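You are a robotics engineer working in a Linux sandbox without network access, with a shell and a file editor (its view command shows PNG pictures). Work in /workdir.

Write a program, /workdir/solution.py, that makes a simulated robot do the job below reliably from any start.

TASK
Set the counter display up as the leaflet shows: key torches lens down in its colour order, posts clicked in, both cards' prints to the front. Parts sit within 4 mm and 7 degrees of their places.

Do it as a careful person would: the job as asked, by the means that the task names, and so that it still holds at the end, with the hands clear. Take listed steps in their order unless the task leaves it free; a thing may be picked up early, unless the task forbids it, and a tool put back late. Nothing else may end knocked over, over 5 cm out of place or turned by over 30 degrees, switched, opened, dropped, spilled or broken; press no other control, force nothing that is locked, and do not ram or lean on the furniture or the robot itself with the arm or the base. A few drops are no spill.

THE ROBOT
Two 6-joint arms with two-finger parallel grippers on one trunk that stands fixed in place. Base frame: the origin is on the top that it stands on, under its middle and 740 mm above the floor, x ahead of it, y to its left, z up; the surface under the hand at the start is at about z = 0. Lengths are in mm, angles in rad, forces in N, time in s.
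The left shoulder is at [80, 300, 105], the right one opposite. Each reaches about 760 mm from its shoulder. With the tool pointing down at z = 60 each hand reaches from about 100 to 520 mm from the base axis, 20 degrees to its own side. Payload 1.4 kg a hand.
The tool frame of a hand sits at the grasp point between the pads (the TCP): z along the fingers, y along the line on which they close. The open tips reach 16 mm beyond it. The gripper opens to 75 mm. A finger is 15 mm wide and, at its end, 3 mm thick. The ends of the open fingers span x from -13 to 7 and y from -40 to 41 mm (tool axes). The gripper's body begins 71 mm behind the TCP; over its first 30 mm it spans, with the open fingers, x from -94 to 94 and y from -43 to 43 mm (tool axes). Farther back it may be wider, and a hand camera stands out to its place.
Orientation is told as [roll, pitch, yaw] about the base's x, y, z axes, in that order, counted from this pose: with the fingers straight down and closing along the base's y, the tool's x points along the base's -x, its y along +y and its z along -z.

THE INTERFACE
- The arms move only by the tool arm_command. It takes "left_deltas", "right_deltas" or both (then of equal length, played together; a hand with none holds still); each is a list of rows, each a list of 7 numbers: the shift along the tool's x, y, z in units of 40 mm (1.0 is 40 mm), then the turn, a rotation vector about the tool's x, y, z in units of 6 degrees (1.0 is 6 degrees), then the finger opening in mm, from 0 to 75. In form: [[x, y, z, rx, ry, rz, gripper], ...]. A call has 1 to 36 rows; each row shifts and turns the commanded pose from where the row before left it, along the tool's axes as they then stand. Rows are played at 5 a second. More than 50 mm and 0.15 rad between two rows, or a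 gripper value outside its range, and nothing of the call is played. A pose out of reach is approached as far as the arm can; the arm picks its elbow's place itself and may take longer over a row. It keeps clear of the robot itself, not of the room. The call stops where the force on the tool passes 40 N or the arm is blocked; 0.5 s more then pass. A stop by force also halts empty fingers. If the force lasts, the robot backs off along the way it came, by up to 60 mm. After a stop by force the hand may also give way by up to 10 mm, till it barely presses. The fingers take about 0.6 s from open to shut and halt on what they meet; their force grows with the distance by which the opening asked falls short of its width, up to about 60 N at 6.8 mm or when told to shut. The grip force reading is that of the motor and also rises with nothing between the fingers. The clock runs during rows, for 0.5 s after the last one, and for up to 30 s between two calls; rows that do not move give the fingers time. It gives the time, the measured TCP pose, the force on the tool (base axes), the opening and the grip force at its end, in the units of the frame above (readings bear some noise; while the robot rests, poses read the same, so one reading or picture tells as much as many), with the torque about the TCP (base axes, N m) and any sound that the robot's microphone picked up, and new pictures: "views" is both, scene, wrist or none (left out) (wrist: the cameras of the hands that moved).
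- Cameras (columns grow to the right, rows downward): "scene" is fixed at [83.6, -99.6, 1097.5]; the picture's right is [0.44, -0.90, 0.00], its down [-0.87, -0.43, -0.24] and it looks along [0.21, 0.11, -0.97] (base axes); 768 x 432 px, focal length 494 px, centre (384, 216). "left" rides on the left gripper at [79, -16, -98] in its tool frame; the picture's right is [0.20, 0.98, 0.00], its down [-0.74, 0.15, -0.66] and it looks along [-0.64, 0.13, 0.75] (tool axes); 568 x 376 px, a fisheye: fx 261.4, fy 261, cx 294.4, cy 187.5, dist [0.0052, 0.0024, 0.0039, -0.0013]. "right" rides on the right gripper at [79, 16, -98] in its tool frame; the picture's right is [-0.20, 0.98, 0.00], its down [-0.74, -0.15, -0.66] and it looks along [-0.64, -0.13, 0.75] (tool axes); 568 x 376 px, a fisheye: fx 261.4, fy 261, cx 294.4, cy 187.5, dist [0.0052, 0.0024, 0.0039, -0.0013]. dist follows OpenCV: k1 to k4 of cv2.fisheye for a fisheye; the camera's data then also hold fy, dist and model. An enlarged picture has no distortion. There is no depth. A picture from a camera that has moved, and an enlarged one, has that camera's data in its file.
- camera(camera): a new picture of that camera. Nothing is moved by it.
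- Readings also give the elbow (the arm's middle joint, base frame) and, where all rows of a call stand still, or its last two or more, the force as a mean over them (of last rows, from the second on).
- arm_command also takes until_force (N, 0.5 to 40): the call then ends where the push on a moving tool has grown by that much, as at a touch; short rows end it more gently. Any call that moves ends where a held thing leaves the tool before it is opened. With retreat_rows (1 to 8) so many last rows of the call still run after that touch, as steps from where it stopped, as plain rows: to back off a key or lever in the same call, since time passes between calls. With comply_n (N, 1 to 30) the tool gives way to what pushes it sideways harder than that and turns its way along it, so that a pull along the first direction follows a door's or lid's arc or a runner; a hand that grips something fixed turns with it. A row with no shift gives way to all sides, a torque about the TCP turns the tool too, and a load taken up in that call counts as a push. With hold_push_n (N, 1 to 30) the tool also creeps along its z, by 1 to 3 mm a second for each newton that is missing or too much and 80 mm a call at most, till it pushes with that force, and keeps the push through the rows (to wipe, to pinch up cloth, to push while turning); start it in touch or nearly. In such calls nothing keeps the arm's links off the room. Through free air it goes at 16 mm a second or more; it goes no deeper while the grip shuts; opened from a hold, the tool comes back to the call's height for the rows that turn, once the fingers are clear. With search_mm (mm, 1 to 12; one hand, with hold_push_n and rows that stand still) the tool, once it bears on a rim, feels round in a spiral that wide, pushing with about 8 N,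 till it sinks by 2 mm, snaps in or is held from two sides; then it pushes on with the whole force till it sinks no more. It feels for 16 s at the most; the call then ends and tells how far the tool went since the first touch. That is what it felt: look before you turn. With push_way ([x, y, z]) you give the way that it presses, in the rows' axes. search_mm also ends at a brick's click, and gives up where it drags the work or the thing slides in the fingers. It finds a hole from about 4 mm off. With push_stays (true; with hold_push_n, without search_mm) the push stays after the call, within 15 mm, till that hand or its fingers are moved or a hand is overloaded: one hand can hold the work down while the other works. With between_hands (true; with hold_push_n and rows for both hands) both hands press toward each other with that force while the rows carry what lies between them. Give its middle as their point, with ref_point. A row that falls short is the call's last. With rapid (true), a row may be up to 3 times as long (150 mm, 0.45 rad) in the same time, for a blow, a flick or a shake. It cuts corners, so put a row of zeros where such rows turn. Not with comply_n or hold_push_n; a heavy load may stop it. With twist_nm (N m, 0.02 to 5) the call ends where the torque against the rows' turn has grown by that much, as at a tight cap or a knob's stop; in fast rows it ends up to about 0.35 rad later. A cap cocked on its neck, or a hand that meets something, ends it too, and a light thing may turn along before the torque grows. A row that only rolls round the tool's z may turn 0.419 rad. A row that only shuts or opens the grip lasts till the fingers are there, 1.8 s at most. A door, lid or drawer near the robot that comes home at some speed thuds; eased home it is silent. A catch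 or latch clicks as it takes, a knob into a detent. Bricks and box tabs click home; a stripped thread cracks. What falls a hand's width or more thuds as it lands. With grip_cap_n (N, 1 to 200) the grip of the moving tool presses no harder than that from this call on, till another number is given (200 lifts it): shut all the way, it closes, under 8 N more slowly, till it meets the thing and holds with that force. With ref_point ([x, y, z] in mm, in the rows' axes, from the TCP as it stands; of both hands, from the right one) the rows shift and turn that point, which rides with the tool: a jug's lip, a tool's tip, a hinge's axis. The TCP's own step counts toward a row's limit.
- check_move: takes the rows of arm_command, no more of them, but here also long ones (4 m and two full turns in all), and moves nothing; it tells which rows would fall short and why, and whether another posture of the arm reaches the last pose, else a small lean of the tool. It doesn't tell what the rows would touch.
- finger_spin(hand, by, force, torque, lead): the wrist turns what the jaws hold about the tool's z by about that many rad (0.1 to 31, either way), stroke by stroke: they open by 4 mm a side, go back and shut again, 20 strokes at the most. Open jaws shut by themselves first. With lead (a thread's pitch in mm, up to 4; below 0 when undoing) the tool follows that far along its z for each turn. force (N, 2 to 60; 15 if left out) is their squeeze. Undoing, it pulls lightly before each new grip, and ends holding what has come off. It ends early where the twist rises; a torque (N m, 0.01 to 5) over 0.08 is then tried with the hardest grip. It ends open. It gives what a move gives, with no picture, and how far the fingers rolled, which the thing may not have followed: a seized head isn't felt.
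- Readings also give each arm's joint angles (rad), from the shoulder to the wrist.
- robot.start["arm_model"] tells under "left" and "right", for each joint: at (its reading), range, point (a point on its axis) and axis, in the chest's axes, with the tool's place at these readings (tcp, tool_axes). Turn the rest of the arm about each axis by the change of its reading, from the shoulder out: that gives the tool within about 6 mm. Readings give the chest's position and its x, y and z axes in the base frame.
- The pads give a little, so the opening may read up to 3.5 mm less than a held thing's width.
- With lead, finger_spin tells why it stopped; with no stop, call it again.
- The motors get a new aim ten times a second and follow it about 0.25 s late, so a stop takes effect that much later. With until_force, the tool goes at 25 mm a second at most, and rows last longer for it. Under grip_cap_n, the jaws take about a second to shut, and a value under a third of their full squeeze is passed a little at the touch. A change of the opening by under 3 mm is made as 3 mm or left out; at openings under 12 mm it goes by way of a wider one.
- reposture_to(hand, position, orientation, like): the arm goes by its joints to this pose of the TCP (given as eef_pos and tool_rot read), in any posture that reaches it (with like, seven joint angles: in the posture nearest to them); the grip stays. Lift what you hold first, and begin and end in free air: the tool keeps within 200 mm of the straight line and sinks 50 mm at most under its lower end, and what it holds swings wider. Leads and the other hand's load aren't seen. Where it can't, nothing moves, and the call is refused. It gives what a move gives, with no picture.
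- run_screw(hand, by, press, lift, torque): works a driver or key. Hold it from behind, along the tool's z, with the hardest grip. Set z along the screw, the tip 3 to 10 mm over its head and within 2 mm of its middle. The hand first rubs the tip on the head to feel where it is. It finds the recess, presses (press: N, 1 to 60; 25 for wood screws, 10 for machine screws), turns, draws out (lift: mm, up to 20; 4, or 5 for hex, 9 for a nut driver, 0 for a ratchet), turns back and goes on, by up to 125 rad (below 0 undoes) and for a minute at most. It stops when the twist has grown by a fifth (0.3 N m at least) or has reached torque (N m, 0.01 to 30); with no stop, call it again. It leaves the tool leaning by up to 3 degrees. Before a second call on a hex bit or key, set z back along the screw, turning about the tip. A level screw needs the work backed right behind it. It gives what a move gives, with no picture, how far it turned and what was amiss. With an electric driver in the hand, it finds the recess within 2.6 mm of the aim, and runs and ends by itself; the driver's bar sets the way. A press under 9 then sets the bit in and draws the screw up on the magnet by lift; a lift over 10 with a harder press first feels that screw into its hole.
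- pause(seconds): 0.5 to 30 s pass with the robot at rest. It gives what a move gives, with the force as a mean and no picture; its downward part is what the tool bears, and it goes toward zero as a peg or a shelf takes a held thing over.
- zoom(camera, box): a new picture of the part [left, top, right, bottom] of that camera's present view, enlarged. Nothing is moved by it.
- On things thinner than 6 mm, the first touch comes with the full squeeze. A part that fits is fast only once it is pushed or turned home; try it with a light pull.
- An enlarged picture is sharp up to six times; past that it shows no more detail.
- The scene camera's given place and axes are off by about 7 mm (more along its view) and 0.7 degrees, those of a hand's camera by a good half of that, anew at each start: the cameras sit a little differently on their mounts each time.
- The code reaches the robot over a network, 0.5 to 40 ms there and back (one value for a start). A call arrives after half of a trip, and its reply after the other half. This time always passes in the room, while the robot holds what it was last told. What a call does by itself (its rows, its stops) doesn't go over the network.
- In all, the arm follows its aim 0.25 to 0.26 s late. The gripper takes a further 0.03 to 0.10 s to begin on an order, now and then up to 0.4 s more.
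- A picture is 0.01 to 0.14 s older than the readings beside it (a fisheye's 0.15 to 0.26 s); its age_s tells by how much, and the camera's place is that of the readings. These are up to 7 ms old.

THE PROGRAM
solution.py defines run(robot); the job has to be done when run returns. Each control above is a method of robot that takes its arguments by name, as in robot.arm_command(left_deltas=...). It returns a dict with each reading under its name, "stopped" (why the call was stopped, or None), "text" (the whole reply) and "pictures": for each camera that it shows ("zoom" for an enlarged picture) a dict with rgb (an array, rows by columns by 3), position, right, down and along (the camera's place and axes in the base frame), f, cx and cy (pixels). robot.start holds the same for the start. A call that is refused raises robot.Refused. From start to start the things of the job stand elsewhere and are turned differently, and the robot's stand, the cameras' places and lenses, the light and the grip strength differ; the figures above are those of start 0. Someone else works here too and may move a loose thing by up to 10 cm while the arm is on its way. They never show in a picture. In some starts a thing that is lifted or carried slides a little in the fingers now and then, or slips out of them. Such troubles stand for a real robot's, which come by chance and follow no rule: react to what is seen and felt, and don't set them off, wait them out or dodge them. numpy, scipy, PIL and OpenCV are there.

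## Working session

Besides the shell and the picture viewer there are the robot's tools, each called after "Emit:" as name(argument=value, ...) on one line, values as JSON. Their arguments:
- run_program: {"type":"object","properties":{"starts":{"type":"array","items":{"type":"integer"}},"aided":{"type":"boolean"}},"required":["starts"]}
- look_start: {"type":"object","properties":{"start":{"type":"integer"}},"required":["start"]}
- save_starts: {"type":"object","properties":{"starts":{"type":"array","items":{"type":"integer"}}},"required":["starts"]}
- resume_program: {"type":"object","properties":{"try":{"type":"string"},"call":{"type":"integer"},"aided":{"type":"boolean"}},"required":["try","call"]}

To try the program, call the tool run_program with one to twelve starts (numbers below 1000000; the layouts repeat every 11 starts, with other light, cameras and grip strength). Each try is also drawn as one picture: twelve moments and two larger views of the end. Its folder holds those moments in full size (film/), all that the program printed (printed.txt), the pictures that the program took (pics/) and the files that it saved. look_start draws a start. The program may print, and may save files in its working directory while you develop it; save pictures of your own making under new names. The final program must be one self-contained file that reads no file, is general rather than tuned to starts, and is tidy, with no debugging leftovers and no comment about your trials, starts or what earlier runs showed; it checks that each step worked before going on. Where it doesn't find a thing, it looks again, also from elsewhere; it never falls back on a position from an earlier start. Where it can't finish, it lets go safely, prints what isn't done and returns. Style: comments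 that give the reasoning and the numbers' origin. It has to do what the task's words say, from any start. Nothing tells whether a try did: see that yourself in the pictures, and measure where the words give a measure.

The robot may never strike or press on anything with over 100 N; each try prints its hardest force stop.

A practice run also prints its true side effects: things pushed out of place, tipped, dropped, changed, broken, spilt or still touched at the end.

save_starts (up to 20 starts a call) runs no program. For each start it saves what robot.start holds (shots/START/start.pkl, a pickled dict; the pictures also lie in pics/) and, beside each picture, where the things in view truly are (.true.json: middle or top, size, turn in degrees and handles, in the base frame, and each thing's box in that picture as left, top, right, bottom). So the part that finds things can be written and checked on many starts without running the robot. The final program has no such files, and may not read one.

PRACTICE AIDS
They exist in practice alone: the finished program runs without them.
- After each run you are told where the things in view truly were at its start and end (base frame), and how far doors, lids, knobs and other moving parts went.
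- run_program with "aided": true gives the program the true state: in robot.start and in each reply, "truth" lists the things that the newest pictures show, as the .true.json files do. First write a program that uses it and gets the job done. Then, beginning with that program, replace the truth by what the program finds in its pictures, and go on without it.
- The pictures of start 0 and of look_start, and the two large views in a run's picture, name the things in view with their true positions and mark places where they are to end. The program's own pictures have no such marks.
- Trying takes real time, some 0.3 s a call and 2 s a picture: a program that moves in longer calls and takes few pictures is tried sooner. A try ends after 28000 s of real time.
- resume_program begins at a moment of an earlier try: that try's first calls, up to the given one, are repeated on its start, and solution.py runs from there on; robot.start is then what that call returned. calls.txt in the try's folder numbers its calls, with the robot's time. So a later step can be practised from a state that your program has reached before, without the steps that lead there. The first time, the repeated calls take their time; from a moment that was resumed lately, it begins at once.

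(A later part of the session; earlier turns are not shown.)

```bash
cd /workdir; wc -l src/*.py; ls runs | tail -15; df -h . | tail -1; ls keep
```

```text
   184 src/a_geom.py
   105 src/b_belief.py
   203 src/c_arm.py
   274 src/d_parts.py
   303 src/e_fit.py
   223 src/f_find.py
   249 src/g_hand.py
   315 src/h_cell.py
   184 src/i_plan.py
   387 src/j_skill.py
   208 src/k_job.py
  2635 total
035_start91
035_start92
035_start96
035_start97
036_start121
036_start122
036_start123
036_start124
036_start125
036_start126
036_start127
036_start128
036_start129
036_start130
036_start131
/dev/vda        252G   33G   49G  41% /
src_w10a
src_w11a
src_w12a
src_w13a
```

```bash
cd /workdir; cat src/j_skill.py
```

```text
# ----------------------------------------------------------------------------
# Taking, handing over and setting in
# ----------------------------------------------------------------------------
class Worker(Cell):
    def confirm(self, hand, thing):
        """Looks whether a thing, and what it stands on, is still where the plan has it."""
        loose, before = thing.stack[0], thing.pose
        if self.in_sight(hand, loose) > 0.15:
            group = [member for member in self.group(loose) if not member.shape.smooth or member is loose]
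            view = self.close_view(hand, group, 20)
            # If one of the parts on it is amiss, it still shows by itself.
            if not (self.follow(view, group) or len(group) > 1 and self.follow(view, [loose])):
                if loose.parent is None:
                    self.lose(loose)
                raise Trouble(f"the {loose.name} is not where it was")
        distance, angle = apart(before, thing.pose)
        if distance > 15 or angle > 12 * DEG:
            raise Trouble(f"the {loose.name} has moved")

    def look_over(self, things, least=0.0):
        """Looks from ever new places till each thing is made out where it should be, three times at the most.
        One that was twice in sight and never made out counts as lost. Returns those that were made out."""
        looks, made_out, used = dict.fromkeys(things, 0), set(), []

        def favour(along):
            # The display's rows and the cards show best from the front or the back.
            frontal = np.abs(along @ things[0].stack[0].pose[:3, 1]) if things[0].seat else 0.5
            return (0.5 + frontal) * np.min([np.ones(len(along))] + [norm(along - way, axis=1) for way in used], 0)

        for _ in range(8):
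            pending = [thing for thing in looks if looks[thing] < 3]
            if not pending:
                break
            points = np.array([apply(thing.pose, thing.shape.box[-1] * Z) for thing in pending])
            hand = self.move_to_see([hand for hand in self.hands.values() if hand.held is None], points, np.ones(len(points)), (170, 380), favour)
            used.append(hand.camera.pose[:3, 2])
            if things[0].seat:
                self.confirm(hand, things[0].stack[0])
            for thing in pending:
                # A card that is seen edge on tells nothing, nor does a part that is far off.
                sides, sight = np.ptp(thing.shape.box, axis=0), hand.camera.pose[:3, 3] - thing.centre
                breadth = np.abs(unit(sight) @ thing.pose[:3, :3]) @ (sides.min() / sides)
                if self.in_sight(hand, thing) > 0.35 and breadth > 0.25 and norm(sight) < 520:
                    looks[thing] += 1
                    if self.follow(self.close_view(hand, [thing]), [thing], least):
                        made_out.add(thing)
                        looks[thing] += 3 * (thing.seat is None or all(np.less(thing.seat.miss(thing), (3, 5 * DEG))))
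        missing = [thing for thing in things if looks[thing] > 1 and thing not in made_out]
        for thing in missing:
            thing.fell |= thing.seat is not None
            self.lose(thing)
        if missing:
            raise Trouble("not seen in its place: " + ", ".join(thing.name for thing in missing))
        return made_out

    def find(self, things, failures):
        """Seeks those that are not known. What has fallen may lie in so many ways that it has to show in a second
        view too; if it does not, it is sought on round where it fell."""
        fallen = {thing: self.lost[thing] for thing in things if thing.fell and not thing.known}
        self.search(things)
        for thing, zone in fallen.items():
            with contextlib.suppress(Trouble):
                if self.look_over([thing], BEYOND_CHANCE - 0.1 - 0.04 * failures):
                    continue
            thing.found, self.lost[thing] = False, zone
            raise Trouble(f"what was taken for the {thing.name} does not show in a second view")

    def look_in_hand(self, hand):
        return self.follow(self.close_view(hand, [hand.held]), [hand.held])

    def grip(self, hand, thing, grasp):
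        """Comes to a grasp in stages, with a look at each, and shuts the fingers on the thing."""
        (tool, width, opening, _), seat = grasp, thing.seat
        q, obstacles = hand.posture(thing.pose @ tool)[None], Obstacles(self.fixed_blocks() + self.thing_blocks([thing]))
        opening = max((opening, released(width)), key=lambda opening: min(hand.clearance(q, obstacles, opening, True)[0], 3))
        way = hand.way_out(thing.pose @ tool, opening)
        hand.travel(hand.posture(moved(thing.pose @ tool, way)), opening)
        self.confirm(hand, thing)
        hand.settle(moved(thing.pose @ tool, 0.5 * way), 1.5)
        view = self.close_view(hand, [thing])
        if not self.follow(view, thing.stack):
            self.confirm(hand, thing)
        if len(thing.stack) > 1:
            self.follow(view, [thing])
        hand.settle(thing.pose @ tool, 0.8, tries=4)
        edgewise = thing.kind in (HEADER, PRICE) and width > 10
        if edgewise:
            # A card's edges are thinner than the heights are known, so the fingertips go down on what it lies on.
            hand.glide(thing.pose @ shift(y=5 * np.sign(tool[1, 2]) - apply(tool, TIP * Z)[1]) @ tool, pace=3, free=False)
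        slip = to_vector(inv(hand.pose) @ thing.pose @ tool)
        # A card is pinched only lightly from edge to edge, lest it buckle.
        hand.jaws(0, 18 if edgewise else thing.kind.squeeze)
        # The pads give, so the opening reads up to 3.5 mm under the width.
        if not max(width - 5, 0.6) < hand.opening < width + 2.5:
            missed = hand.opening
            hand.jaws(opening)
            hand.glide(moved(hand.pose, way))
            if self.other(hand).held is not thing:
                self.look_over([thing])
            raise Trouble(f"the fingers shut to {missed:.0f} mm on the {thing.name}, not to {width:.0f} mm")
        self.origins.setdefault(thing, thing.pose)
        # The pads have centred the thing and turned it flat against them.
        thing.put(hand.pose @ from_vector(slip * (1, 0, 1, 0, 1, 0)) @ inv(tool), SLID / 3, SLID, hand, hand.pose)
        hand.held, hand.held_width, hand.failures, hand.seats = thing, hand.opening, 0, {seat} - {None}

    def take(self, hand, thing, grasp):
        rise = thing.seat.depth + 15 if thing.seat else 30
        self.grip(hand, thing, grasp)
        hand.glide(moved(hand.pose, rise * Z), pace=8)
        self.look_in_hand(hand)

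    def let_go(self, hand):
        """Opens and draws back. The command is first set to where the hand is, so that it does not spring."""
        opening = released(hand.held_width + 1)
        hand.held = None
        hand.glide(hand.pose, free=False)
        hand.jaws(opening)
        hand.back_out()

    def hand_over(self, giver, pose, grasp):
        thing = giver.held
        giver.travel(giver.posture(pose @ inv(thing.local)))
        self.look_in_hand(giver)
        giver.settle(pose @ inv(thing.local), 2)
        taker = self.other(giver)
        self.grip(taker, thing, grasp)
        self.let_go(giver)
        self.look_in_hand(taker)

    def second_eye(self, hand, points, final):
        """Brings the other hand's camera to look across the way of this one's, which judges depth poorly.
        Failing that, the scene camera (None) may have a free view."""
        ray = unit(points.mean(0) - hand.camera.pose[:3, 3])

        def favour(along):
            # A white part shows better against the table than against the wall.
            return (norm(np.cross(along, ray), axis=1) - 0.3) * (1 - 0.6 * along[:, 2].clip(-0.4, 0))

        for distances in ((170, 340), (340, 560)):
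            try:
                return [self.move_to_see([self.other(hand)], points, np.ones(len(points)), distances, favour, hand.blocks(final))]
            except NoWay:
                continue
        return [None] if self.in_sight(None, hand.held) > 0.5 else []

    def sight(self, eyes, thing, seat, points):
        """Pictures that show a thing and its seat together. For each in which the thing is made out, tells by
        how much it corrected the thing's place over the seat."""
        corrections = []
        for eye in eyes:
            before = inv(seat.pose) @ thing.pose
            view = self.view(eye, np.vstack([points, apply(thing.pose, thing.shape.box)]))
            self.follow(view, seat.parent.stack + list(seat.guides))
            if self.follow(view, [thing]):
                corrections.append(apart(before, inv(seat.pose) @ thing.pose)[0])
        return corrections

    def lower(self, hand, seat, twin, eyes, points, offset):
        """Lines the held thing up over the seat's mouth and lowers it. Tells whether it went all the way down."""
        thing = hand.held

        def tool(height, aside=np.zeros(3)):
            return moved(seat.pose @ shift(*offset, height) @ twin @ inv(thing.local), aside)

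        def left():
            return (inv(seat.pose) @ thing.pose)[2, 3]

        for look, (gap, near) in enumerate([(6, 1.2)] + 3 * [(3, 0.6)]):
            hand.settle(tool(seat.depth + gap), near, thing.local[:3, 3])
            corrections = self.sight(eyes, thing, seat, points)
            if not corrections:
                raise Trouble(f"the {thing.name} can't be made out in the hand")
            if look and max(corrections) < 3:
                break
        else:
            raise Trouble(f"the pictures disagree on where the {thing.name} is")
        hand.settle(tool(seat.depth + 2), 0.5, thing.local[:3, 3])
        for height in np.arange(seat.depth - 6, 0, -15):
            hand.glide(tool(height), pace=5, free=False)
            if left() > height + 5:
                return False
        # The soft arm presses with some 0.4 N for each mm of overshoot; a small circle helps the chamfers.
        for over, radius in ((2, 0), (5, 0), (5, 1.5)):
            for angle in range(0, 361 if radius else 1, 90):
                hand.glide(tool(-over, radius * level(angle)), pace=5, free=False)
                if left() < seat.catch + 1.3:
                    return True
        # What has passed the mouth this far has met the bottom, and was believed a little too high.
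        return left() < seat.catch + min(4, 0.3 * seat.depth)

    def set_in(self, hand, seat, twin):
        thing = hand.held
        hand.seats.add(seat)
        hovers = hand.posture(moved(seat.pose @ twin @ inv(thing.local), np.outer(seat.depth + np.array([40, 30, 20, 12]), Z)))
        hand.travel(hovers[np.minimum(leeway(hovers), 0.08).argmax()])
        self.confirm(hand, seat.parent)
        self.look_in_hand(hand)
        (x, y, _), top = thing.shape.box[-1], seat.depth
        points = apply(seat.pose, box((-x - 12, x + 12), (-y - 12, y + 12), (top - 5, top + 15)))
        hand.settle(seat.pose @ shift(z=top + 10) @ twin @ inv(thing.local), 2, thing.local[:3, 3])
        mouth = apply(seat.pose, box((-x, 0, x), (-y, 0, y), (top + 2, top + 15)))
        eyes = self.second_eye(hand, mouth, hand.posture(seat.pose @ twin @ inv(thing.local))) + [hand]
        self.snapped = False
        hand.failures += 1  # till it lets go
        # The chamfers catch 2 mm; if the pictures mislead by more, it is tried beside the place that they show.
        for offset in [(0, 0), (0, 0)] + [(2.5, 0), (0, 2.5), (-2.5, 0), (0, -2.5)] * (hand.failures > 1):
            went_in = False
            try:
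                went_in = self.lower(hand, seat, twin, eyes, points, offset)
            finally:
                if not (went_in or hand.emptied()):
                    hand.glide(moved(hand.pose, (top + 8 - (inv(seat.pose) @ thing.pose)[2, 3]) * Z), pace=6, free=False)
            if went_in:
                break
        else:
            raise Trouble(f"the {thing.name} does not go into its seat")
        self.release_in(hand, seat)
        if not self.sight(eyes, thing, seat, points):
            self.look_over([thing])

    def release_in(self, hand, seat):
        """Presses the held thing home if the seat has a catch, and leaves it there."""
        thing = hand.held
        if seat.catch:
            self.press_home(hand, seat)
        seat.receive(thing)
        self.let_go(hand)

    def press_home(self, hand, seat):
        """Presses ever harder till the catch is heard. Friction takes a fifth, so the last try is just under 40 N."""
        q, point = hand.q.copy(), hand.held.centre
        hand.jaws(0, 60)
        with contextlib.suppress(Trouble):
            for force in np.unique(np.minimum((16, 24, 32, 40, 46), hand.strength(q, point))):
                if not self.snapped:
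                    hand.press(q, point, force)
        seat.clicked = self.snapped
        with contextlib.suppress(Trouble):
            hand.press(q, point, 2)

    def press_anew(self, thing, whim):
        """Takes a part that has not clicked in by the grasp in which a hand presses hardest."""
        plan, seat = Plan(self, thing, whim), thing.seat
        costs = {hand: plan.picking(hand) + 3 * plan.weakness(hand, [thing.pose])[0] for hand in self.hands.values()}
        hand = min(costs, key=lambda hand: costs[hand].min())
        if np.isinf(costs[hand].min()):
            raise NoWay(f"no grasp reaches the {thing.name}")
        self.snapped = False
        self.grip(hand, thing, plan.grasps[costs[hand].argmin()])
        self.release_in(hand, seat)

    def lay_down(self, hand, pose):
        thing = hand.held
        hand.travel(hand.posture(moved(pose @ inv(thing.local), 35 * Z)))
        self.look_in_hand(hand)
        hand.settle(moved(pose @ inv(thing.local), 6 * Z), 1.5)
        self.put_down(hand, pose)

    def put_down(self, hand, pose):
        thing = hand.held
        hand.glide(moved(pose @ inv(thing.local), -2.5 * Z), pace=4, free=False)
        thing.put(on_table(*thing.pose[:2, 3], yaw_of(thing.pose @ inv(pose))) @ shift(*-pose[:2, 3]) @ pose, NUDGED, NUDGED)
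        self.let_go(hand)
        self.confirm(hand, thing)

    def fell_into(self, seat, thing):
        """Looks whether a thing that was lost over a seat sits in it."""
        if norm((thing.pose - seat.pose)[:2, 3]) < 60:
            seat.receive(thing)
            with contextlib.suppress(Trouble):
                return thing in self.look_over([thing]) and all(np.less(seat.miss(thing), (5, 12 * DEG)))
        return False

    def recover(self, trouble):
        """After a trouble: what a hand has lost is sought round that place, but first in a seat right under it."""
        print(f"{trouble}; trying again")
        for hand in self.hands.values():
            hand.doubt(self.belief.P, 0.0 if isinstance(trouble, NoWay) else 0.5)
            if hand.held is not None and hand.emptied():
                thing, hand.held = hand.held, None
                thing.fell = True
                if not any(self.fell_into(seat, thing) for seat in hand.seats):
                    self.lose(thing)

    def put_all_down(self):
        """Lays whatever a hand holds on the nearest free place."""
        for hand in self.hands.values():
            thing = hand.held
            if thing is None:
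                continue
            rest = max(thing.kind.rests, key=lambda rest: rest[2, :3] @ thing.pose[2, :3])
            x, y, yaw = self.random.normal(size=(3, 800)) * self.random.uniform(0, 1, 800) * [[150], [200], [1]]
            poses = on_table(thing.pose[0, 3] + x, thing.pose[1, 3] + y, yaw_of(thing.pose @ inv(rest)) + yaw) @ rest
            plan = Plan(self, thing)
            costs = plan.leaving(hand, poses)[:, -1] + shortfall(room(thing.kind, poses, plan.blocks), 3, 30) + np.hypot(x, y) / 50 + np.abs(yaw)
            if not np.isfinite(costs.min()):
                raise NoWay(f"no place to lay the {thing.name} down")
            self.lay_down(hand, poses[costs.argmin()])

    def bring(self, thing, seat):
        """Takes one planned step after another, till the thing is seen to sit in its seat."""
        troubles = 0
        for step_count in range(30):
            try:
                self.find(list(dict.fromkeys(part.stack[0] for part in (thing, seat.parent))), troubles)
                # What has clicked in, or carries other parts, or is shut in by them, is not taken out again.
                bound = seat.clicked or any(len(self.group(part)) > 1 for part in (thing, *seat.guides))
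                if seat.holds(thing, 3, 5) or (thing.seat is seat and bound):
                    return
                if thing.seat is seat and seat.catch:
                    self.press_anew(thing, 0.7 * step_count)
                    continue
                hand, step, *details = Plan(self, thing, 0.7 * troubles).next_step(seat)
                if step == "take":
                    self.take(hand, thing, *details)
                else:
                    {"set in": self.set_in, "hand over": self.hand_over, "lay down": self.lay_down}[step](hand, *details)
            except Trouble as trouble:
                troubles += 1
                self.recover(trouble)
                if troubles > 10:
                    break
        raise Trouble(f"the {thing.name} could not be brought to its place")

    def level_way(self, hand, thing, tool, goal):
        """The height and poses by which a tray goes to a goal: it slides if it can, else it goes low over the parts."""
        obstacles = Obstacles(self.fixed_blocks() + self.thing_blocks([thing]), -np.inf)
        line = hand.frames_at(np.linspace(*hand.posture(np.array([thing.pose, goal]) @ tool), 25))[6] @ inv(tool)
        line = on_table(line[:, 0, 3], line[:, 1, 3], yaw_of(line))
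        outward = np.sin(np.linspace(0, np.pi, 25))[:, None] * unit((line[:, :3, 3] - hand.local[:3, 3]) * (1, 1, 0))
        # The rack is held far from its centre of mass, so it can only slide. The way may bow round what is in it.
        for bow, height in itertools.product((0, -50, 50, -100), (0, 48, 72) if thing.kind is BASE else (0,)):
            way = moved(line, bow * outward)
            q = hand.posture(moved(way @ tool, height * Z))
            if leeway(q).min() > 0.02:
                gaps, ramp = hand.clearance(q, obstacles, 30, load=apply(inv(tool), thing.kind.points)), np.arange(25) / 2 - 1
                # Close to an end the way needs no more room than the end itself has.
                if (gaps > np.clip(np.minimum(gaps[0] + ramp, gaps[-1] + ramp[::-1]), 3 + height / 6, 8 + height / 6)).all():
                    return height, way
        return None

    def best_move(self, thing, poses, costs, whim):
        """The cheapest move to one of these poses: (cost, hand, grasp, goal, level way or None)."""
        plan, best = Plan(self, thing, whim), (np.inf, None, None, None, None)
        poses, costs = poses[np.isfinite(costs)], costs[np.isfinite(costs)]
        for hand in self.hands.values():
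            picking = plan.picking(hand)
            plan.costs[hand][np.isinf(picking)] = np.inf
            total, barred = picking + plan.leaving(hand, poses) + costs[:, None], np.zeros(len(picking))
            for _ in range(min(60, np.isfinite(total).sum())):
                # A grasp whose ways turn out to be barred gives place to the others.
                k, g = np.unravel_index((total + 0.2 * barred).argmin(), total.shape)
                cost, total[k, g] = total[k, g], np.inf
                if cost >= best[0]:
                    break
                if thing.kind not in (BASE, RACK):
                    best = (cost, hand, plan.grasps[g], poses[k], None)
                elif (way := self.level_way(hand, thing, plan.tools[g], poses[k])) and cost + way[0] / 50 < best[0]:
                    best = (cost + way[0] / 50, hand, plan.grasps[g], poses[k], way)
                barred[g] += 1
        return best

    def move(self, thing, hand, grasp, goal, level_way):
        if hand is None:
            raise NoWay(f"no way to move the {thing.name}")
        if level_way is None:
            self.take(hand, thing, grasp)
            self.lay_down(hand, goal)
            return
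        height, way = level_way
        self.other(hand).park()
        self.grip(hand, thing, grasp)
        if height:
            hand.settle(moved(way[0] @ inv(thing.local), height * Z), 3, tries=3)
            self.look_in_hand(hand)
        hand.trace(hand.posture(moved(way @ inv(thing.local), (height + 1) * Z)))
        hand.settle(moved(goal @ inv(thing.local), (height > 0) * 10 * Z), 4, tries=2)
        hand.droop[:] = 0
        self.put_down(hand, goal)

    def clear_away(self, thing, wanted, whim):
        """Lays a part elsewhere, turned much as it is, since the blocks in wanted need its place."""
        x, y, yaw = self.random.uniform((130, self.side_wall + 150, -0.6), (480, self.far_left - 100, 0.6), (1200, 3)).T
        poses = on_table(x, y, yaw) @ shift(*-thing.centre[:2]) @ thing.pose
        costs = shortfall(room(thing.kind, poses, self.fixed_blocks() + self.thing_blocks([thing])), 20, 55)
        costs += shortfall(room(thing.kind, poses, wanted), 60, 110) + np.hypot(x - thing.centre[0], y - thing.centre[1]) / 150
        self.move(thing, *self.best_move(thing, poses, costs, whim)[1:])
```

```bash
cd /workdir; cat src/g_hand.py; cat src/k_job.py
```

```text
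# ----------------------------------------------------------------------------
# Moving a hand
# ----------------------------------------------------------------------------
def pose_in(reply, side):
    T = shift(*reply[side + "_eef_pos"])
    T[:3, :3] = Rotation.from_euler("xyz", reply[side + "_tool_rot"]).as_matrix()
    return T @ POINTING_DOWN


def camera_in(picture):
    T = shift(*picture["position"])
    T[:3, :3] = Rotation.from_matrix(np.array([picture["right"], picture["down"], picture["along"]]).T).as_matrix()
    return T


def straight(A, B, pace, swing=0.12):
    """Poses from A to B, at most pace mm and swing rad apart."""
    distance, angle = apart(A, B)
    n = int(np.ceil(max(distance / pace, angle / swing, 1)))
    return [between(A, B, (k + 1) / n) for k in range(n)]


def released(width):
    """The opening that lets go: 4 mm a side, less for a card, which has the torches close behind it."""
    return np.minimum(width + np.minimum(width + 2, 8), 75)


class Hand(Arm):
    """An arm with its controls. It keeps the commanded pose, since rows count from there."""

    # A joint comes to rest this far behind its command (rad); measured on stairs of small steps.
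    FRICTION = np.array([0.002, 0.0035, 0.002, 0.004, 0.0045, 0.0045])
    # The joints' springs (N m/rad), from the torques read while pressing.
    STIFFNESS = np.array([80, 80, 80, 10, 10, 10])
    # Points whose travel stands for that of the whole hand.
    OUTLIERS = np.array([(0, 0, 0), (90, 0, -100), (-90, 0, -100), (-44, 0, -200)], float)

    def __init__(self, cell, side, start):
        foot = np.add(start["chest position"], start["arm_model"][side]["point"][0])
        super().__init__(cell.belief, side, shift(*foot[:2].round()))
        self.cell, self.aim, self.ordered = cell, pose_in(start, side), 75.0
        self.droop, self.held_width, self.failures, self.refusals = np.zeros(6), 0.0, 0, []
        self.seats = set()  # those that the held thing came from or is bound for
        # Drawn back and raised, the left arm also turned away from the work.
        self.rest = np.array([0.5 if side == "left" else 0.0, -0.65, 1.8, 1.25, 0, 0])
        self.take(start)

    def take(self, reply):
        self.read(pose_in(reply, self.side))
        self.opening = reply[self.side + "_gripper_width"]

    def bodies(self):
        """What the cameras see of the arm; the fingers come first."""
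        fingers = [Fixture(shape, shift(y=side * self.opening / 2), self) for side, shape in zip((1, -1), FINGER_SHAPES)]
        return fingers + [Fixture(shape, np.eye(4), self) for shape in (WRIST_SHAPE, CAMERA_SHAPES[self.side])] + [
            Fixture(shape, self.frames()[k]) for k, shape in LINK_SHAPES.items()]

    def load(self):
        return () if self.held is None else apply(self.held.local, self.held.kind.points)

    def grasp(self):
        """The present hold, told like one of a kind's grasps."""
        return inv(self.held.local), self.held_width, released(self.held_width), 0.0

    def emptied(self):
        return self.opening < max(self.held_width - 8, 0.4 * self.held_width)

    def command(self, poses, opening=None, **options):
        """Plays poses, given as the motors read them. Returns the last reply."""
        self.ordered = self.ordered if opening is None else float(np.clip(opening, 0, 75))
        for first in range(0, len(poses), 36):
            part = poses[first:first + 36]
            steps = [to_vector(inv(a) @ b) for a, b in zip([self.aim] + part, part)]
            rows = [[*map(float, d[:3] / 40), *map(float, d[3:] / (6 * DEG)), self.ordered] for d in steps]
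            reply = self.cell.call("arm_command", **{self.side + "_deltas": rows}, **options)
            short = "out of reach" in reply["text"]
            if short:
                self.refusals.append(joint_angles(inv(self.home) @ part[-1]))
            # After a stop, a row that fell short or a call that feels its way, the command is where the tool is.
            gave = reply["stopped"] or short or "hold_push_n" in options
            self.aim = self.reading(self.q) if gave else part[-1]
            if self.held is not None and self.emptied():
                raise Trouble(f"the {self.held.name} has left the {self.side} hand")
            if short or (reply["stopped"] and "until_force" not in options):
                raise Trouble(f"the {self.side} arm stopped short: {reply['stopped'] or 'out of reach'}")
        return reply

    def jaws(self, opening, squeeze=200):
        """Opens to that width, or shuts with that force."""
        self.command([self.aim] * 2, opening, grip_cap_n=squeeze)

    def aim_at(self, pose):
        """The command under which the tool comes to rest at this true pose, and the posture there."""
        q = self.posture(pose)
        if leeway(q) < -0.02:
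            raise NoWay(f"the {self.side} arm cannot reach a pose")
        lead = self.droop + self.FRICTION * np.tanh((q - self.q) / 0.004)
        return self.reading(np.clip(q + lead, LOWEST, HIGHEST)), q

    def glide(self, pose, pace=20.0, free=True, **options):
        """Goes straight to a true pose. In free air, what it misses by goes into the next aim."""
        aim, q = self.aim_at(pose)
        reply = self.command(straight(self.aim, aim, pace), **options)
        if free:
            self.droop = np.clip(self.droop + 0.6 * (q - self.q), -0.06, 0.06)
        return reply

    def pressing(self, q, point, force):
        """The command under which the hand, in the postures q, presses straight down at a point: each joint is
        told just so far beyond. A command that merely lay lower would also push sideways, enough to tip the display."""
        levers = [np.cross(T[..., :3, joint[1]], point - T[..., :3, 3])[..., 2] for T, joint in zip(self.frames_at(q), JOINTS)]
        return q - force * np.stack(levers, -1) / 1000 / self.STIFFNESS

    def strength(self, q, point):
        """The hardest such push (N). The robot takes an arm for blocked that is some 140 mm or 0.5 rad behind its command."""
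        forces = np.arange(2, 47, 4)
        aims = np.array([self.pressing(q, point, force) for force in forces])
        lag = inv(self.reading(q)) @ self.reading(aims)
        able = (norm(lag[..., :3, 3], axis=-1) < 135) & (np.trace(lag, axis1=-2, axis2=-1) > 2 + 2 * np.cos(0.5)) & (leeway(aims) > -0.03)
        return forces[np.maximum(able.cumprod(0).sum(0) - 1, 0)]

    def press(self, q, point, force):
        aim = self.reading(np.clip(self.pressing(q, point, force) + self.droop, LOWEST, HIGHEST))
        self.command(straight(self.aim, aim, 8) + [aim] * 2)

    def trace(self, postures):
        """Goes slowly through postures that lie close together."""
        poses = [self.aim]
        for pose in self.reading(np.clip(postures + self.droop, LOWEST, HIGHEST)):
            poses += straight(poses[-1], pose, 15, 0.08)
        self.command(poses[1:])

    def settle(self, pose, near, point=(0, 0, 0), axis=Z, tries=5):
        """Goes to a pose till a point of the tool is that near to its place, and twice as near across an axis."""
        for _ in range(tries):
            miss = apply(self.pose, point) - apply(pose, point)
            along = miss @ axis
            if norm(miss - along * axis) < near and abs(along) < 2 * near and apart(self.pose, pose)[1] < 0.015 * near:
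                return
            self.glide(pose)

    def strides(self, a, b):
        """How far the hand goes (mm) between postures."""
        points = [apply(joint_frames(q)[6], self.OUTLIERS) for q in (a, b)]
        return norm(points[0] - points[1], axis=-1).max(-1)

    def route(self, goal, obstacles, opening, margin=18.0):
        """Postures from here to the goal that keep the margin: the shortest way over a net of trial postures."""
        ends, load = np.array([self.q, goal]), self.load()
        at_ends = self.clearance(ends, obstacles, opening, load=load)

        def spare(q):
            # Close to an end the way needs little more room than the end itself has.
            needed = np.min([0.8 * min(gap, 1.25 * gap) - 1 + 0.2 * self.strides(q, end) for gap, end in zip(at_ends, ends)], 0)
            return np.minimum(self.clearance(q, obstacles, opening, load=load) - np.minimum(needed, margin),
                              leeway(q) - min(leeway(ends).min() - 0.01, 0.03))

        def leg(a, b):
            return np.linspace(a, b, 3 + int(np.abs(b - a) @ (500, 500, 400, 250, 200, 100) / 20))

        if spare(leg(*ends)).min() > 0:
            return ends
        random, tools = self.cell.random, self.frames_at(ends)[6]
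        raised = [moved(T, way * d) for T in tools for way in (Z, -T[:3, 2]) for d in (15, 35, 60, 100, 150)]
        raised = self.posture(np.array(raised))
        for count in (40, 100, 250):
            along = np.clip(random.uniform(-0.3, 1.3, (6 * count, 1)), 0, 1)
            nodes = ends[0] + along * (goal - ends[0]) + random.normal(size=(6 * count, 6)) * random.uniform(0.05, 0.6, (6 * count, 1))
            nodes = np.vstack([raised, nodes])
            nodes = nodes[leeway(nodes) > 0.02]
            nodes = np.vstack([ends, nodes[spare(nodes) > 0][:count]])
            lengths = norm((nodes[:, None] - nodes) * (1, 1, 1, 0.7, 0.7, 0.4), axis=2) + 0.05
            clear = set()
            for _ in range(4 * count):
                total, before = dijkstra(lengths, indices=0, return_predecessors=True)
                if not np.isfinite(total[1]):
                    break
                way = [1]
                while way[0]:
                    way.insert(0, before[way[0]])
                for a, b in zip(way, way[1:]):
                    if (a, b) not in clear and spare(leg(nodes[a], nodes[b])).min() <= 0:
                        lengths[a, b] = lengths[b, a] = np.inf
                        break
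                    clear.add((a, b))
                else:
                    return nodes[way]
        raise NoWay(f"no free way for the {self.side} arm")

    def make_room(self, postures, opening):
        """Parks the other arm if it is idle and in the way of these postures."""
        other = self.cell.other(self)
        if other.held is None and np.abs(other.q - other.rest).max() > 0.1:
            if self.clearance(postures, Obstacles(other.blocks(), -np.inf), opening, load=self.load()).min() < 30:
                other.park()

    def travel(self, goal, opening=None):
        """Goes to a posture round all that is known, more slowly where there is little room."""
        widest = max(opening or 0, self.opening)
        if goal is not self.rest:
            self.make_room(np.linspace(self.q, goal, 20), widest)
        obstacles = self.cell.obstacles(self, transit=True)
        way, poses = self.route(goal, obstacles, widest), []
        for a, b in zip(way, way[1:]):
            q = np.linspace(a, b, 60)
            tools = self.reading(q)
            pace = np.clip(self.clearance(q[1:], obstacles, widest, load=self.load()) + 10, 15, 45)
            swing = Rotation.from_matrix(np.swapaxes(tools[1:, :3, :3], 1, 2) @ tools[:-1, :3, :3]).magnitude()
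            rows = np.maximum.reduce([self.strides(q[1:], q[:-1]) / pace, swing / 0.13, np.full(59, np.abs(b - a).max() / 59 / 0.16)])
            rows = np.r_[0, np.cumsum(rows)] + 1e-9 * np.arange(60)
            # Half a row at each end of a leg eases the start and keeps the late arm from cutting the corner.
            at = np.linspace(0, rows[-1], 2 * int(np.ceil(rows[-1])) + 1)
            t = np.interp(np.r_[at[1::2], rows[-1]], rows, np.linspace(0, 1, 60))
            poses += list(self.reading(a + t[:, None] * (b - a)))
        self.command(straight(self.aim, poses[0], 20) + poses[1:], opening)
        self.droop = np.clip(goal - self.q - self.FRICTION * np.tanh((goal - way[-2]) / 0.004), -0.06, 0.06) * 0.7

    def park(self):
        self.travel(self.rest)

    def rise(self):
        """From the start straight up over the posts' height; the wrist gets that high only when it leans."""
        self.glide(shift(*self.pose[:2, 3], 210) @ turn(z=self.q[0]) @ turn(y=-20 * DEG) @ POINTING_DOWN)

    def way_out(self, tool, opening):
        """The freest straight way (a vector) on which the open fingers come to a grasp or leave it."""
        self.make_room(self.posture(tool[None]), opening)
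        obstacles, back = self.cell.obstacles(self), tool[:3, :3] @ FINGER_BACK
        # Straight back or up is best; else any way will do that keeps the fingers in their planes.
        ways = [back, Z, -tool[:3, 2], unit(Z - tool[:3, 2])] + [(tool @ turn(y=a * DEG))[:3, 2] for a in range(0, 360, 30)]
        options = []
        for (k, way), length in itertools.product(enumerate(ways), (28, 50)):
            q = self.posture(moved(tool, np.outer(np.linspace(0.15, 1, 7), way * length)))
            spare = leeway(q).min()
            if spare > min(0.01, leeway(self.posture(tool))):
                gaps = self.clearance(q, obstacles, opening, True)
                worth = min(gaps.min(), 3) * 2 + min(gaps[-1], 10) / 2 + min(gaps[-1], 25) / 8 + min(spare, 0.1) * 30 + length / 25
                options.append((worth - 1.5 * (k > 3), way * length))
        worth, way = max(options, key=lambda option: option[0], default=(-np.inf, None))
        if worth < -20:
            raise NoWay(f"the {self.side} arm has no way in or out")
        return way

    def back_out(self):
        """Draws the open fingers back, farther if they are still beside something."""
        for _ in range(3):
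            self.glide(moved(self.pose, self.way_out(self.pose, self.opening)), pace=10)
            if self.clearance(self.q[None], self.cell.obstacles(self), self.opening, True)[0] > 6:
                return
# ----------------------------------------------------------------------------
# The job
# ----------------------------------------------------------------------------
class Job(Worker):
    def __init__(self, robot):
        super().__init__(robot)
        self.leaflet, self.rack, self.base = self.add(LEAFLET), self.add(RACK), self.add(BASE)
        self.tall_step, self.low_step = self.add(TALL_STEP), self.add(LOW_STEP)
        self.torches = [self.add(kind) for kind in 2 * list(TORCHES.values())]
        self.caps = [self.add(CAP), self.add(CAP)]
        self.posts, self.header, self.price = [self.add(POST), self.add(POST)], self.add(HEADER), self.add(PRICE)
        for thing, x, y, depth in ((self.posts[0], -100, 0, 20), (self.posts[1], 100, 0, 20), (self.header, 0, 52, 14), (self.price, 0, 0, 10)):
            # The posts stand upright on their feet; a card may lean by 5 degrees in its slot.
            foot, leaning = shift(x, y, RACK_TOP), np.array([1, 1, 1, 1 if x else 2, 1, 1])
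            thing.put(foot, spread(0.3, 0.05, 0.4, 0.2) * leaning, spread(0.5, 0.3, 1.3, 0.5) * leaning, self.rack, foot)
            thing.seat = Seat(self.rack, thing.home, depth)
        self.order, self.places = None, []

    def survey(self):
        for hand in self.hands.values():
            hand.rise()
            self.calibrate(hand)
            hand.park()
        loose = [thing for thing in self.things if thing.parent is None]
        unsure = [self.low_step, self.tall_step] + self.torches + self.caps
        self.find_all(loose)
        # An arm's errors come apart only in views from several postures.
        for hand in 2 * [self.left, self.right]:
            points = np.array([thing.centre for thing in loose])
            with contextlib.suppress(NoWay):
                self.move_to_see([hand], points, self.random.uniform(0.2, 1, len(loose)), (220, 380))
                self.take_bearings(hand, 3)
        # A print may pass for a small part when it is seen from one place, but hardly from a second one.
        for _ in range(3):
            with contextlib.suppress(Trouble):
                self.look_over(unsure)
            unsure = [thing for thing in unsure if not thing.known]
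            self.find_all(loose)

    def find_all(self, things):
        self.search(things)
        # Other work begins some way to the left of the job's things.
        self.far_left = max(self.leaflet.centre[1] + 420, max(thing.centre[1] for thing in things) + 130)

    def read_leaflet(self):
        readings, hand = [], None
        for attempt in range(12):
            order = colour_order(self.close_view(hand, [Fixture(LEAFLET.sketch, self.leaflet.pose)], 25), self.leaflet)
            if order and order in readings:
                self.order = order
                self.places = self.seats()
                return
            readings.append(order)
            if attempt % 4 == 3:
                self.lose(self.leaflet)
                self.search([self.leaflet])
            points, inward = apply(self.leaflet.pose, LEAFLET_DISCS), (self.leaflet.pose @ LEAFLET_LEAN)[:3, 1]
            with contextlib.suppress(NoWay):
                hand = self.move_to_see(self.hands.values(), points, np.ones(8), (200, 450), lambda along: along @ inward)
                self.wide_view(hand)
        raise Trouble("the leaflet's colours could not be read twice alike")

    def place_base(self):
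        """An arm reaches all seats well with the base 320 mm off and turned 65 degrees from facing it: the fingers
        have to lean along the header card to get high enough, and the wrist leans outward much better than aside."""
        foot = min((hand.local[:3, 3] for hand in self.hands.values()), key=lambda foot: norm(foot - self.rack.centre))
        inward, random, n = -np.sign(foot[1]), self.random, 1500
        reach, bearing = random.normal(325, 50, n), inward * random.uniform(-20, 75, n) * DEG
        places = on_table(foot[0] + reach * np.cos(bearing), foot[1] + reach * np.sin(bearing),
                          bearing + (random.choice((-1, 1), n) * random.normal(65, 16, n) - 90) * DEG)
        small = [self.low_step, self.tall_step] + self.torches + self.caps
        for attempt in range(12):
            try:
                self.put_all_down()
                self.search([self.base] + small)
                poses = np.array([self.base.pose, *places])
                out = poses[:, :3, 3] - foot
                facing = np.arccos((unit(out) * poses[:, :3, 1]).sum(1).clip(-1, 1)) / DEG
                costs = ((norm(out, axis=1) - 320) / 40) ** 2 + ((facing - 65) / 12) ** 2
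                costs += ((inward * np.arctan2(out[:, 1], out[:, 0]) / DEG - 20) / 25) ** 2
                # The hand leans toward the same end of the header card at the rack as at the base.
                costs += 8 * np.maximum(0, -(unit(out) * poses[:, :3, 0]).sum(1) * (unit(self.rack.pose[:3, 3] - foot) @ self.rack.pose[:3, 0]))
                # The hand needs room round the display. A part nearer than 40 mm is cleared away, at a price.
                costs += shortfall(room(BASE, poses, self.thing_blocks([self.base] + small)), 25, 130)
                costs += shortfall(room(BASE, poses, self.fixed_blocks()), 15, 50)
                gaps = np.array([room(BASE, poses, thing.blocks()) for thing in small])
                costs += np.minimum(shortfall(gaps, 40, 75), 4).sum(0)
                cost, *move = self.best_move(self.base, places, costs[1:], 0.2 * attempt)
                stay = not cost < costs[0] - 1.5 - 0.5 * attempt
                goal = self.base.pose if stay else move[2]
                in_the_way = [thing for thing in small if room(BASE, goal[None], thing.blocks())[0] < 40]
                if in_the_way:
                    self.clear_away(random.choice(in_the_way), placed(goal, BASE.blocks), 0.2 * attempt)
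                elif stay:
                    return
                else:
                    self.move(self.base, *move)
            except Trouble as trouble:
                self.recover(trouble)

    def seats(self):
        """The seats in the leaflet's order, each with the parts that fit it."""
        # The low step goes first: beside the tall one there would be no room for a finger.
        seats = [(Seat(self.base, shift(0, y, BASE_TOP), 4.8), [step]) for step, y in ((self.low_step, -29.1), (self.tall_step, 20.9))]
        for (step, x), colour in zip(itertools.product((self.tall_step, self.low_step), CUPS), self.order):
            seats.append((Seat(step, shift(x, 0, step.shape.box[-1, 2] - CUP_DEPTH), CUP_DEPTH),
                          [torch for torch in self.torches if torch.kind is TORCHES[colour]]))
        sockets = [Seat(self.base, shift(x, 59.05, BASE_TOP), 20, catch=2) for x in (-100, 100)]
        seats += [(socket, [post]) for socket, post in zip(sockets, self.posts)]
        seats.append((Seat(self.base, shift(0, 59.05, BASE_TOP + GROOVE_FOOT), POST_LENGTH - GROOVE_FOOT, self.posts), [self.header]))
        seats += [(Seat(post, shift(z=POST_LENGTH - CAP_DEPTH), CAP_DEPTH), self.caps) for post in self.posts]
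        return seats + [(Seat(self.base, shift(0, -63.2, BASE_TOP), 9.7), [self.price])]

    def fill(self, seat, parts):
        free = [part for part in parts if part.seat is seat] or [part for part in parts if part.seat is None or part.parent is self.rack]
        part = min(free, key=lambda part: norm(part.centre - seat.pose[:3, 3]) - 1000 * isinstance(part.parent, Hand))
        if part in (self.header, self.price) and part.parent is self.rack:
            self.draw_rack_near()
        self.bring(part, seat)

    def draw_rack_near(self):
        """A card is taken with the fingers in its plane, which shortens the reach; if need be the rack is drawn nearer."""
        seats = {parts[0]: seat for seat, parts in self.places if parts[0] in (self.header, self.price)}
        for attempt in range(5):
            try:
                self.put_all_down()
                self.search([self.rack])
                x, y, yaw = self.random.normal((-50, 0, 0), (50, 50, 0.35), (800, 3)).T
                places = shift(*self.rack.pose[:2, 3]) @ on_table(x, y, yaw) @ turn(z=yaw_of(self.rack.pose))
                costs = np.zeros(len(places) + 1)
                for other in [other for other in seats if other.parent is self.rack]:
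                    plan = Plan(self, other, without=[self.rack])
                    plan.aim_for(seats[other])
                    poses = np.array([self.rack.pose, *places]) @ other.local
                    costs += np.min([(plan.taking(hand, poses) + plan.finish[hand]).min(1) for hand in self.hands.values()], 0)
                if costs[0] < min(costs.min() + 5, 14):
                    break
                gaps = room(RACK, places, self.fixed_blocks() + self.thing_blocks([self.rack]))
                costs = costs[1:] + shortfall(gaps, 12, 50) + np.hypot(x, y) / 50 + np.abs(yaw) * 3
                self.move(self.rack, *self.best_move(self.rack, places, costs, 0.7 * attempt)[1:])
            except Trouble as trouble:
                self.recover(trouble)

    def return_rack(self):
        if self.rack not in self.origins:
            return
        home = self.origins[self.rack]
        for attempt in range(6):
            try:
                self.put_all_down()
                self.search([self.rack])
                distance, angle = apart(self.rack.pose, home)
                if distance < 25 and angle < 12 * DEG:
                    return
                x, y, yaw = self.random.normal(0, (8, 8, 0.05), (100, 3)).T
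                self.move(self.rack, *self.best_move(self.rack, home @ on_table(x, y, yaw), np.hypot(x, y) / 5, 0.7 * attempt)[1:])
            except Trouble as trouble:
                self.recover(trouble)
        raise Trouble("the rack is not back in its place")

    def undone(self, places, distance=4, angle=7):
        return [parts[0].name for seat, parts in places if not any(seat.holds(part, distance, angle) for part in parts)]

    def complete(self, places):
        """Fills the seats in their order, then looks them all over, since a finger may have brushed an earlier part."""
        for _ in range(4):
            for seat, parts in places:
                self.fill(seat, parts)
            try:
                self.look_over([part for seat, parts in places for part in parts if part.seat is seat])
                if not self.undone(places, 3, 5):
                    return
            except Trouble as trouble:
                self.recover(trouble)

    def work(self):
        self.survey()
        self.read_leaflet()
        self.place_base()
        # The torches are looked over while the posts and the header card don't yet bar the way to them.
        self.complete(self.places[:10])
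        try:
            for seat, parts in self.places[10:]:
                self.fill(seat, parts)
        finally:
            self.return_rack()
        self.complete(self.places)

    def withdraw(self):
        """Leaves both hands empty and clear of the work."""
        for step in (self.put_all_down, self.left.park, self.right.park):
            for _ in range(3):
                try:
                    step()
                    break
                except Trouble as trouble:
                    self.recover(trouble)


def run(robot):
    job = Job(robot)
    try:
        job.work()
    except Trouble as trouble:
        print(f"Stopped: {trouble}.")
    job.withdraw()
    undone = job.undone(job.places) if job.places else ["all parts"]
    print("Not in place: " + ", ".join(undone) if undone else "The display is set up.")
```

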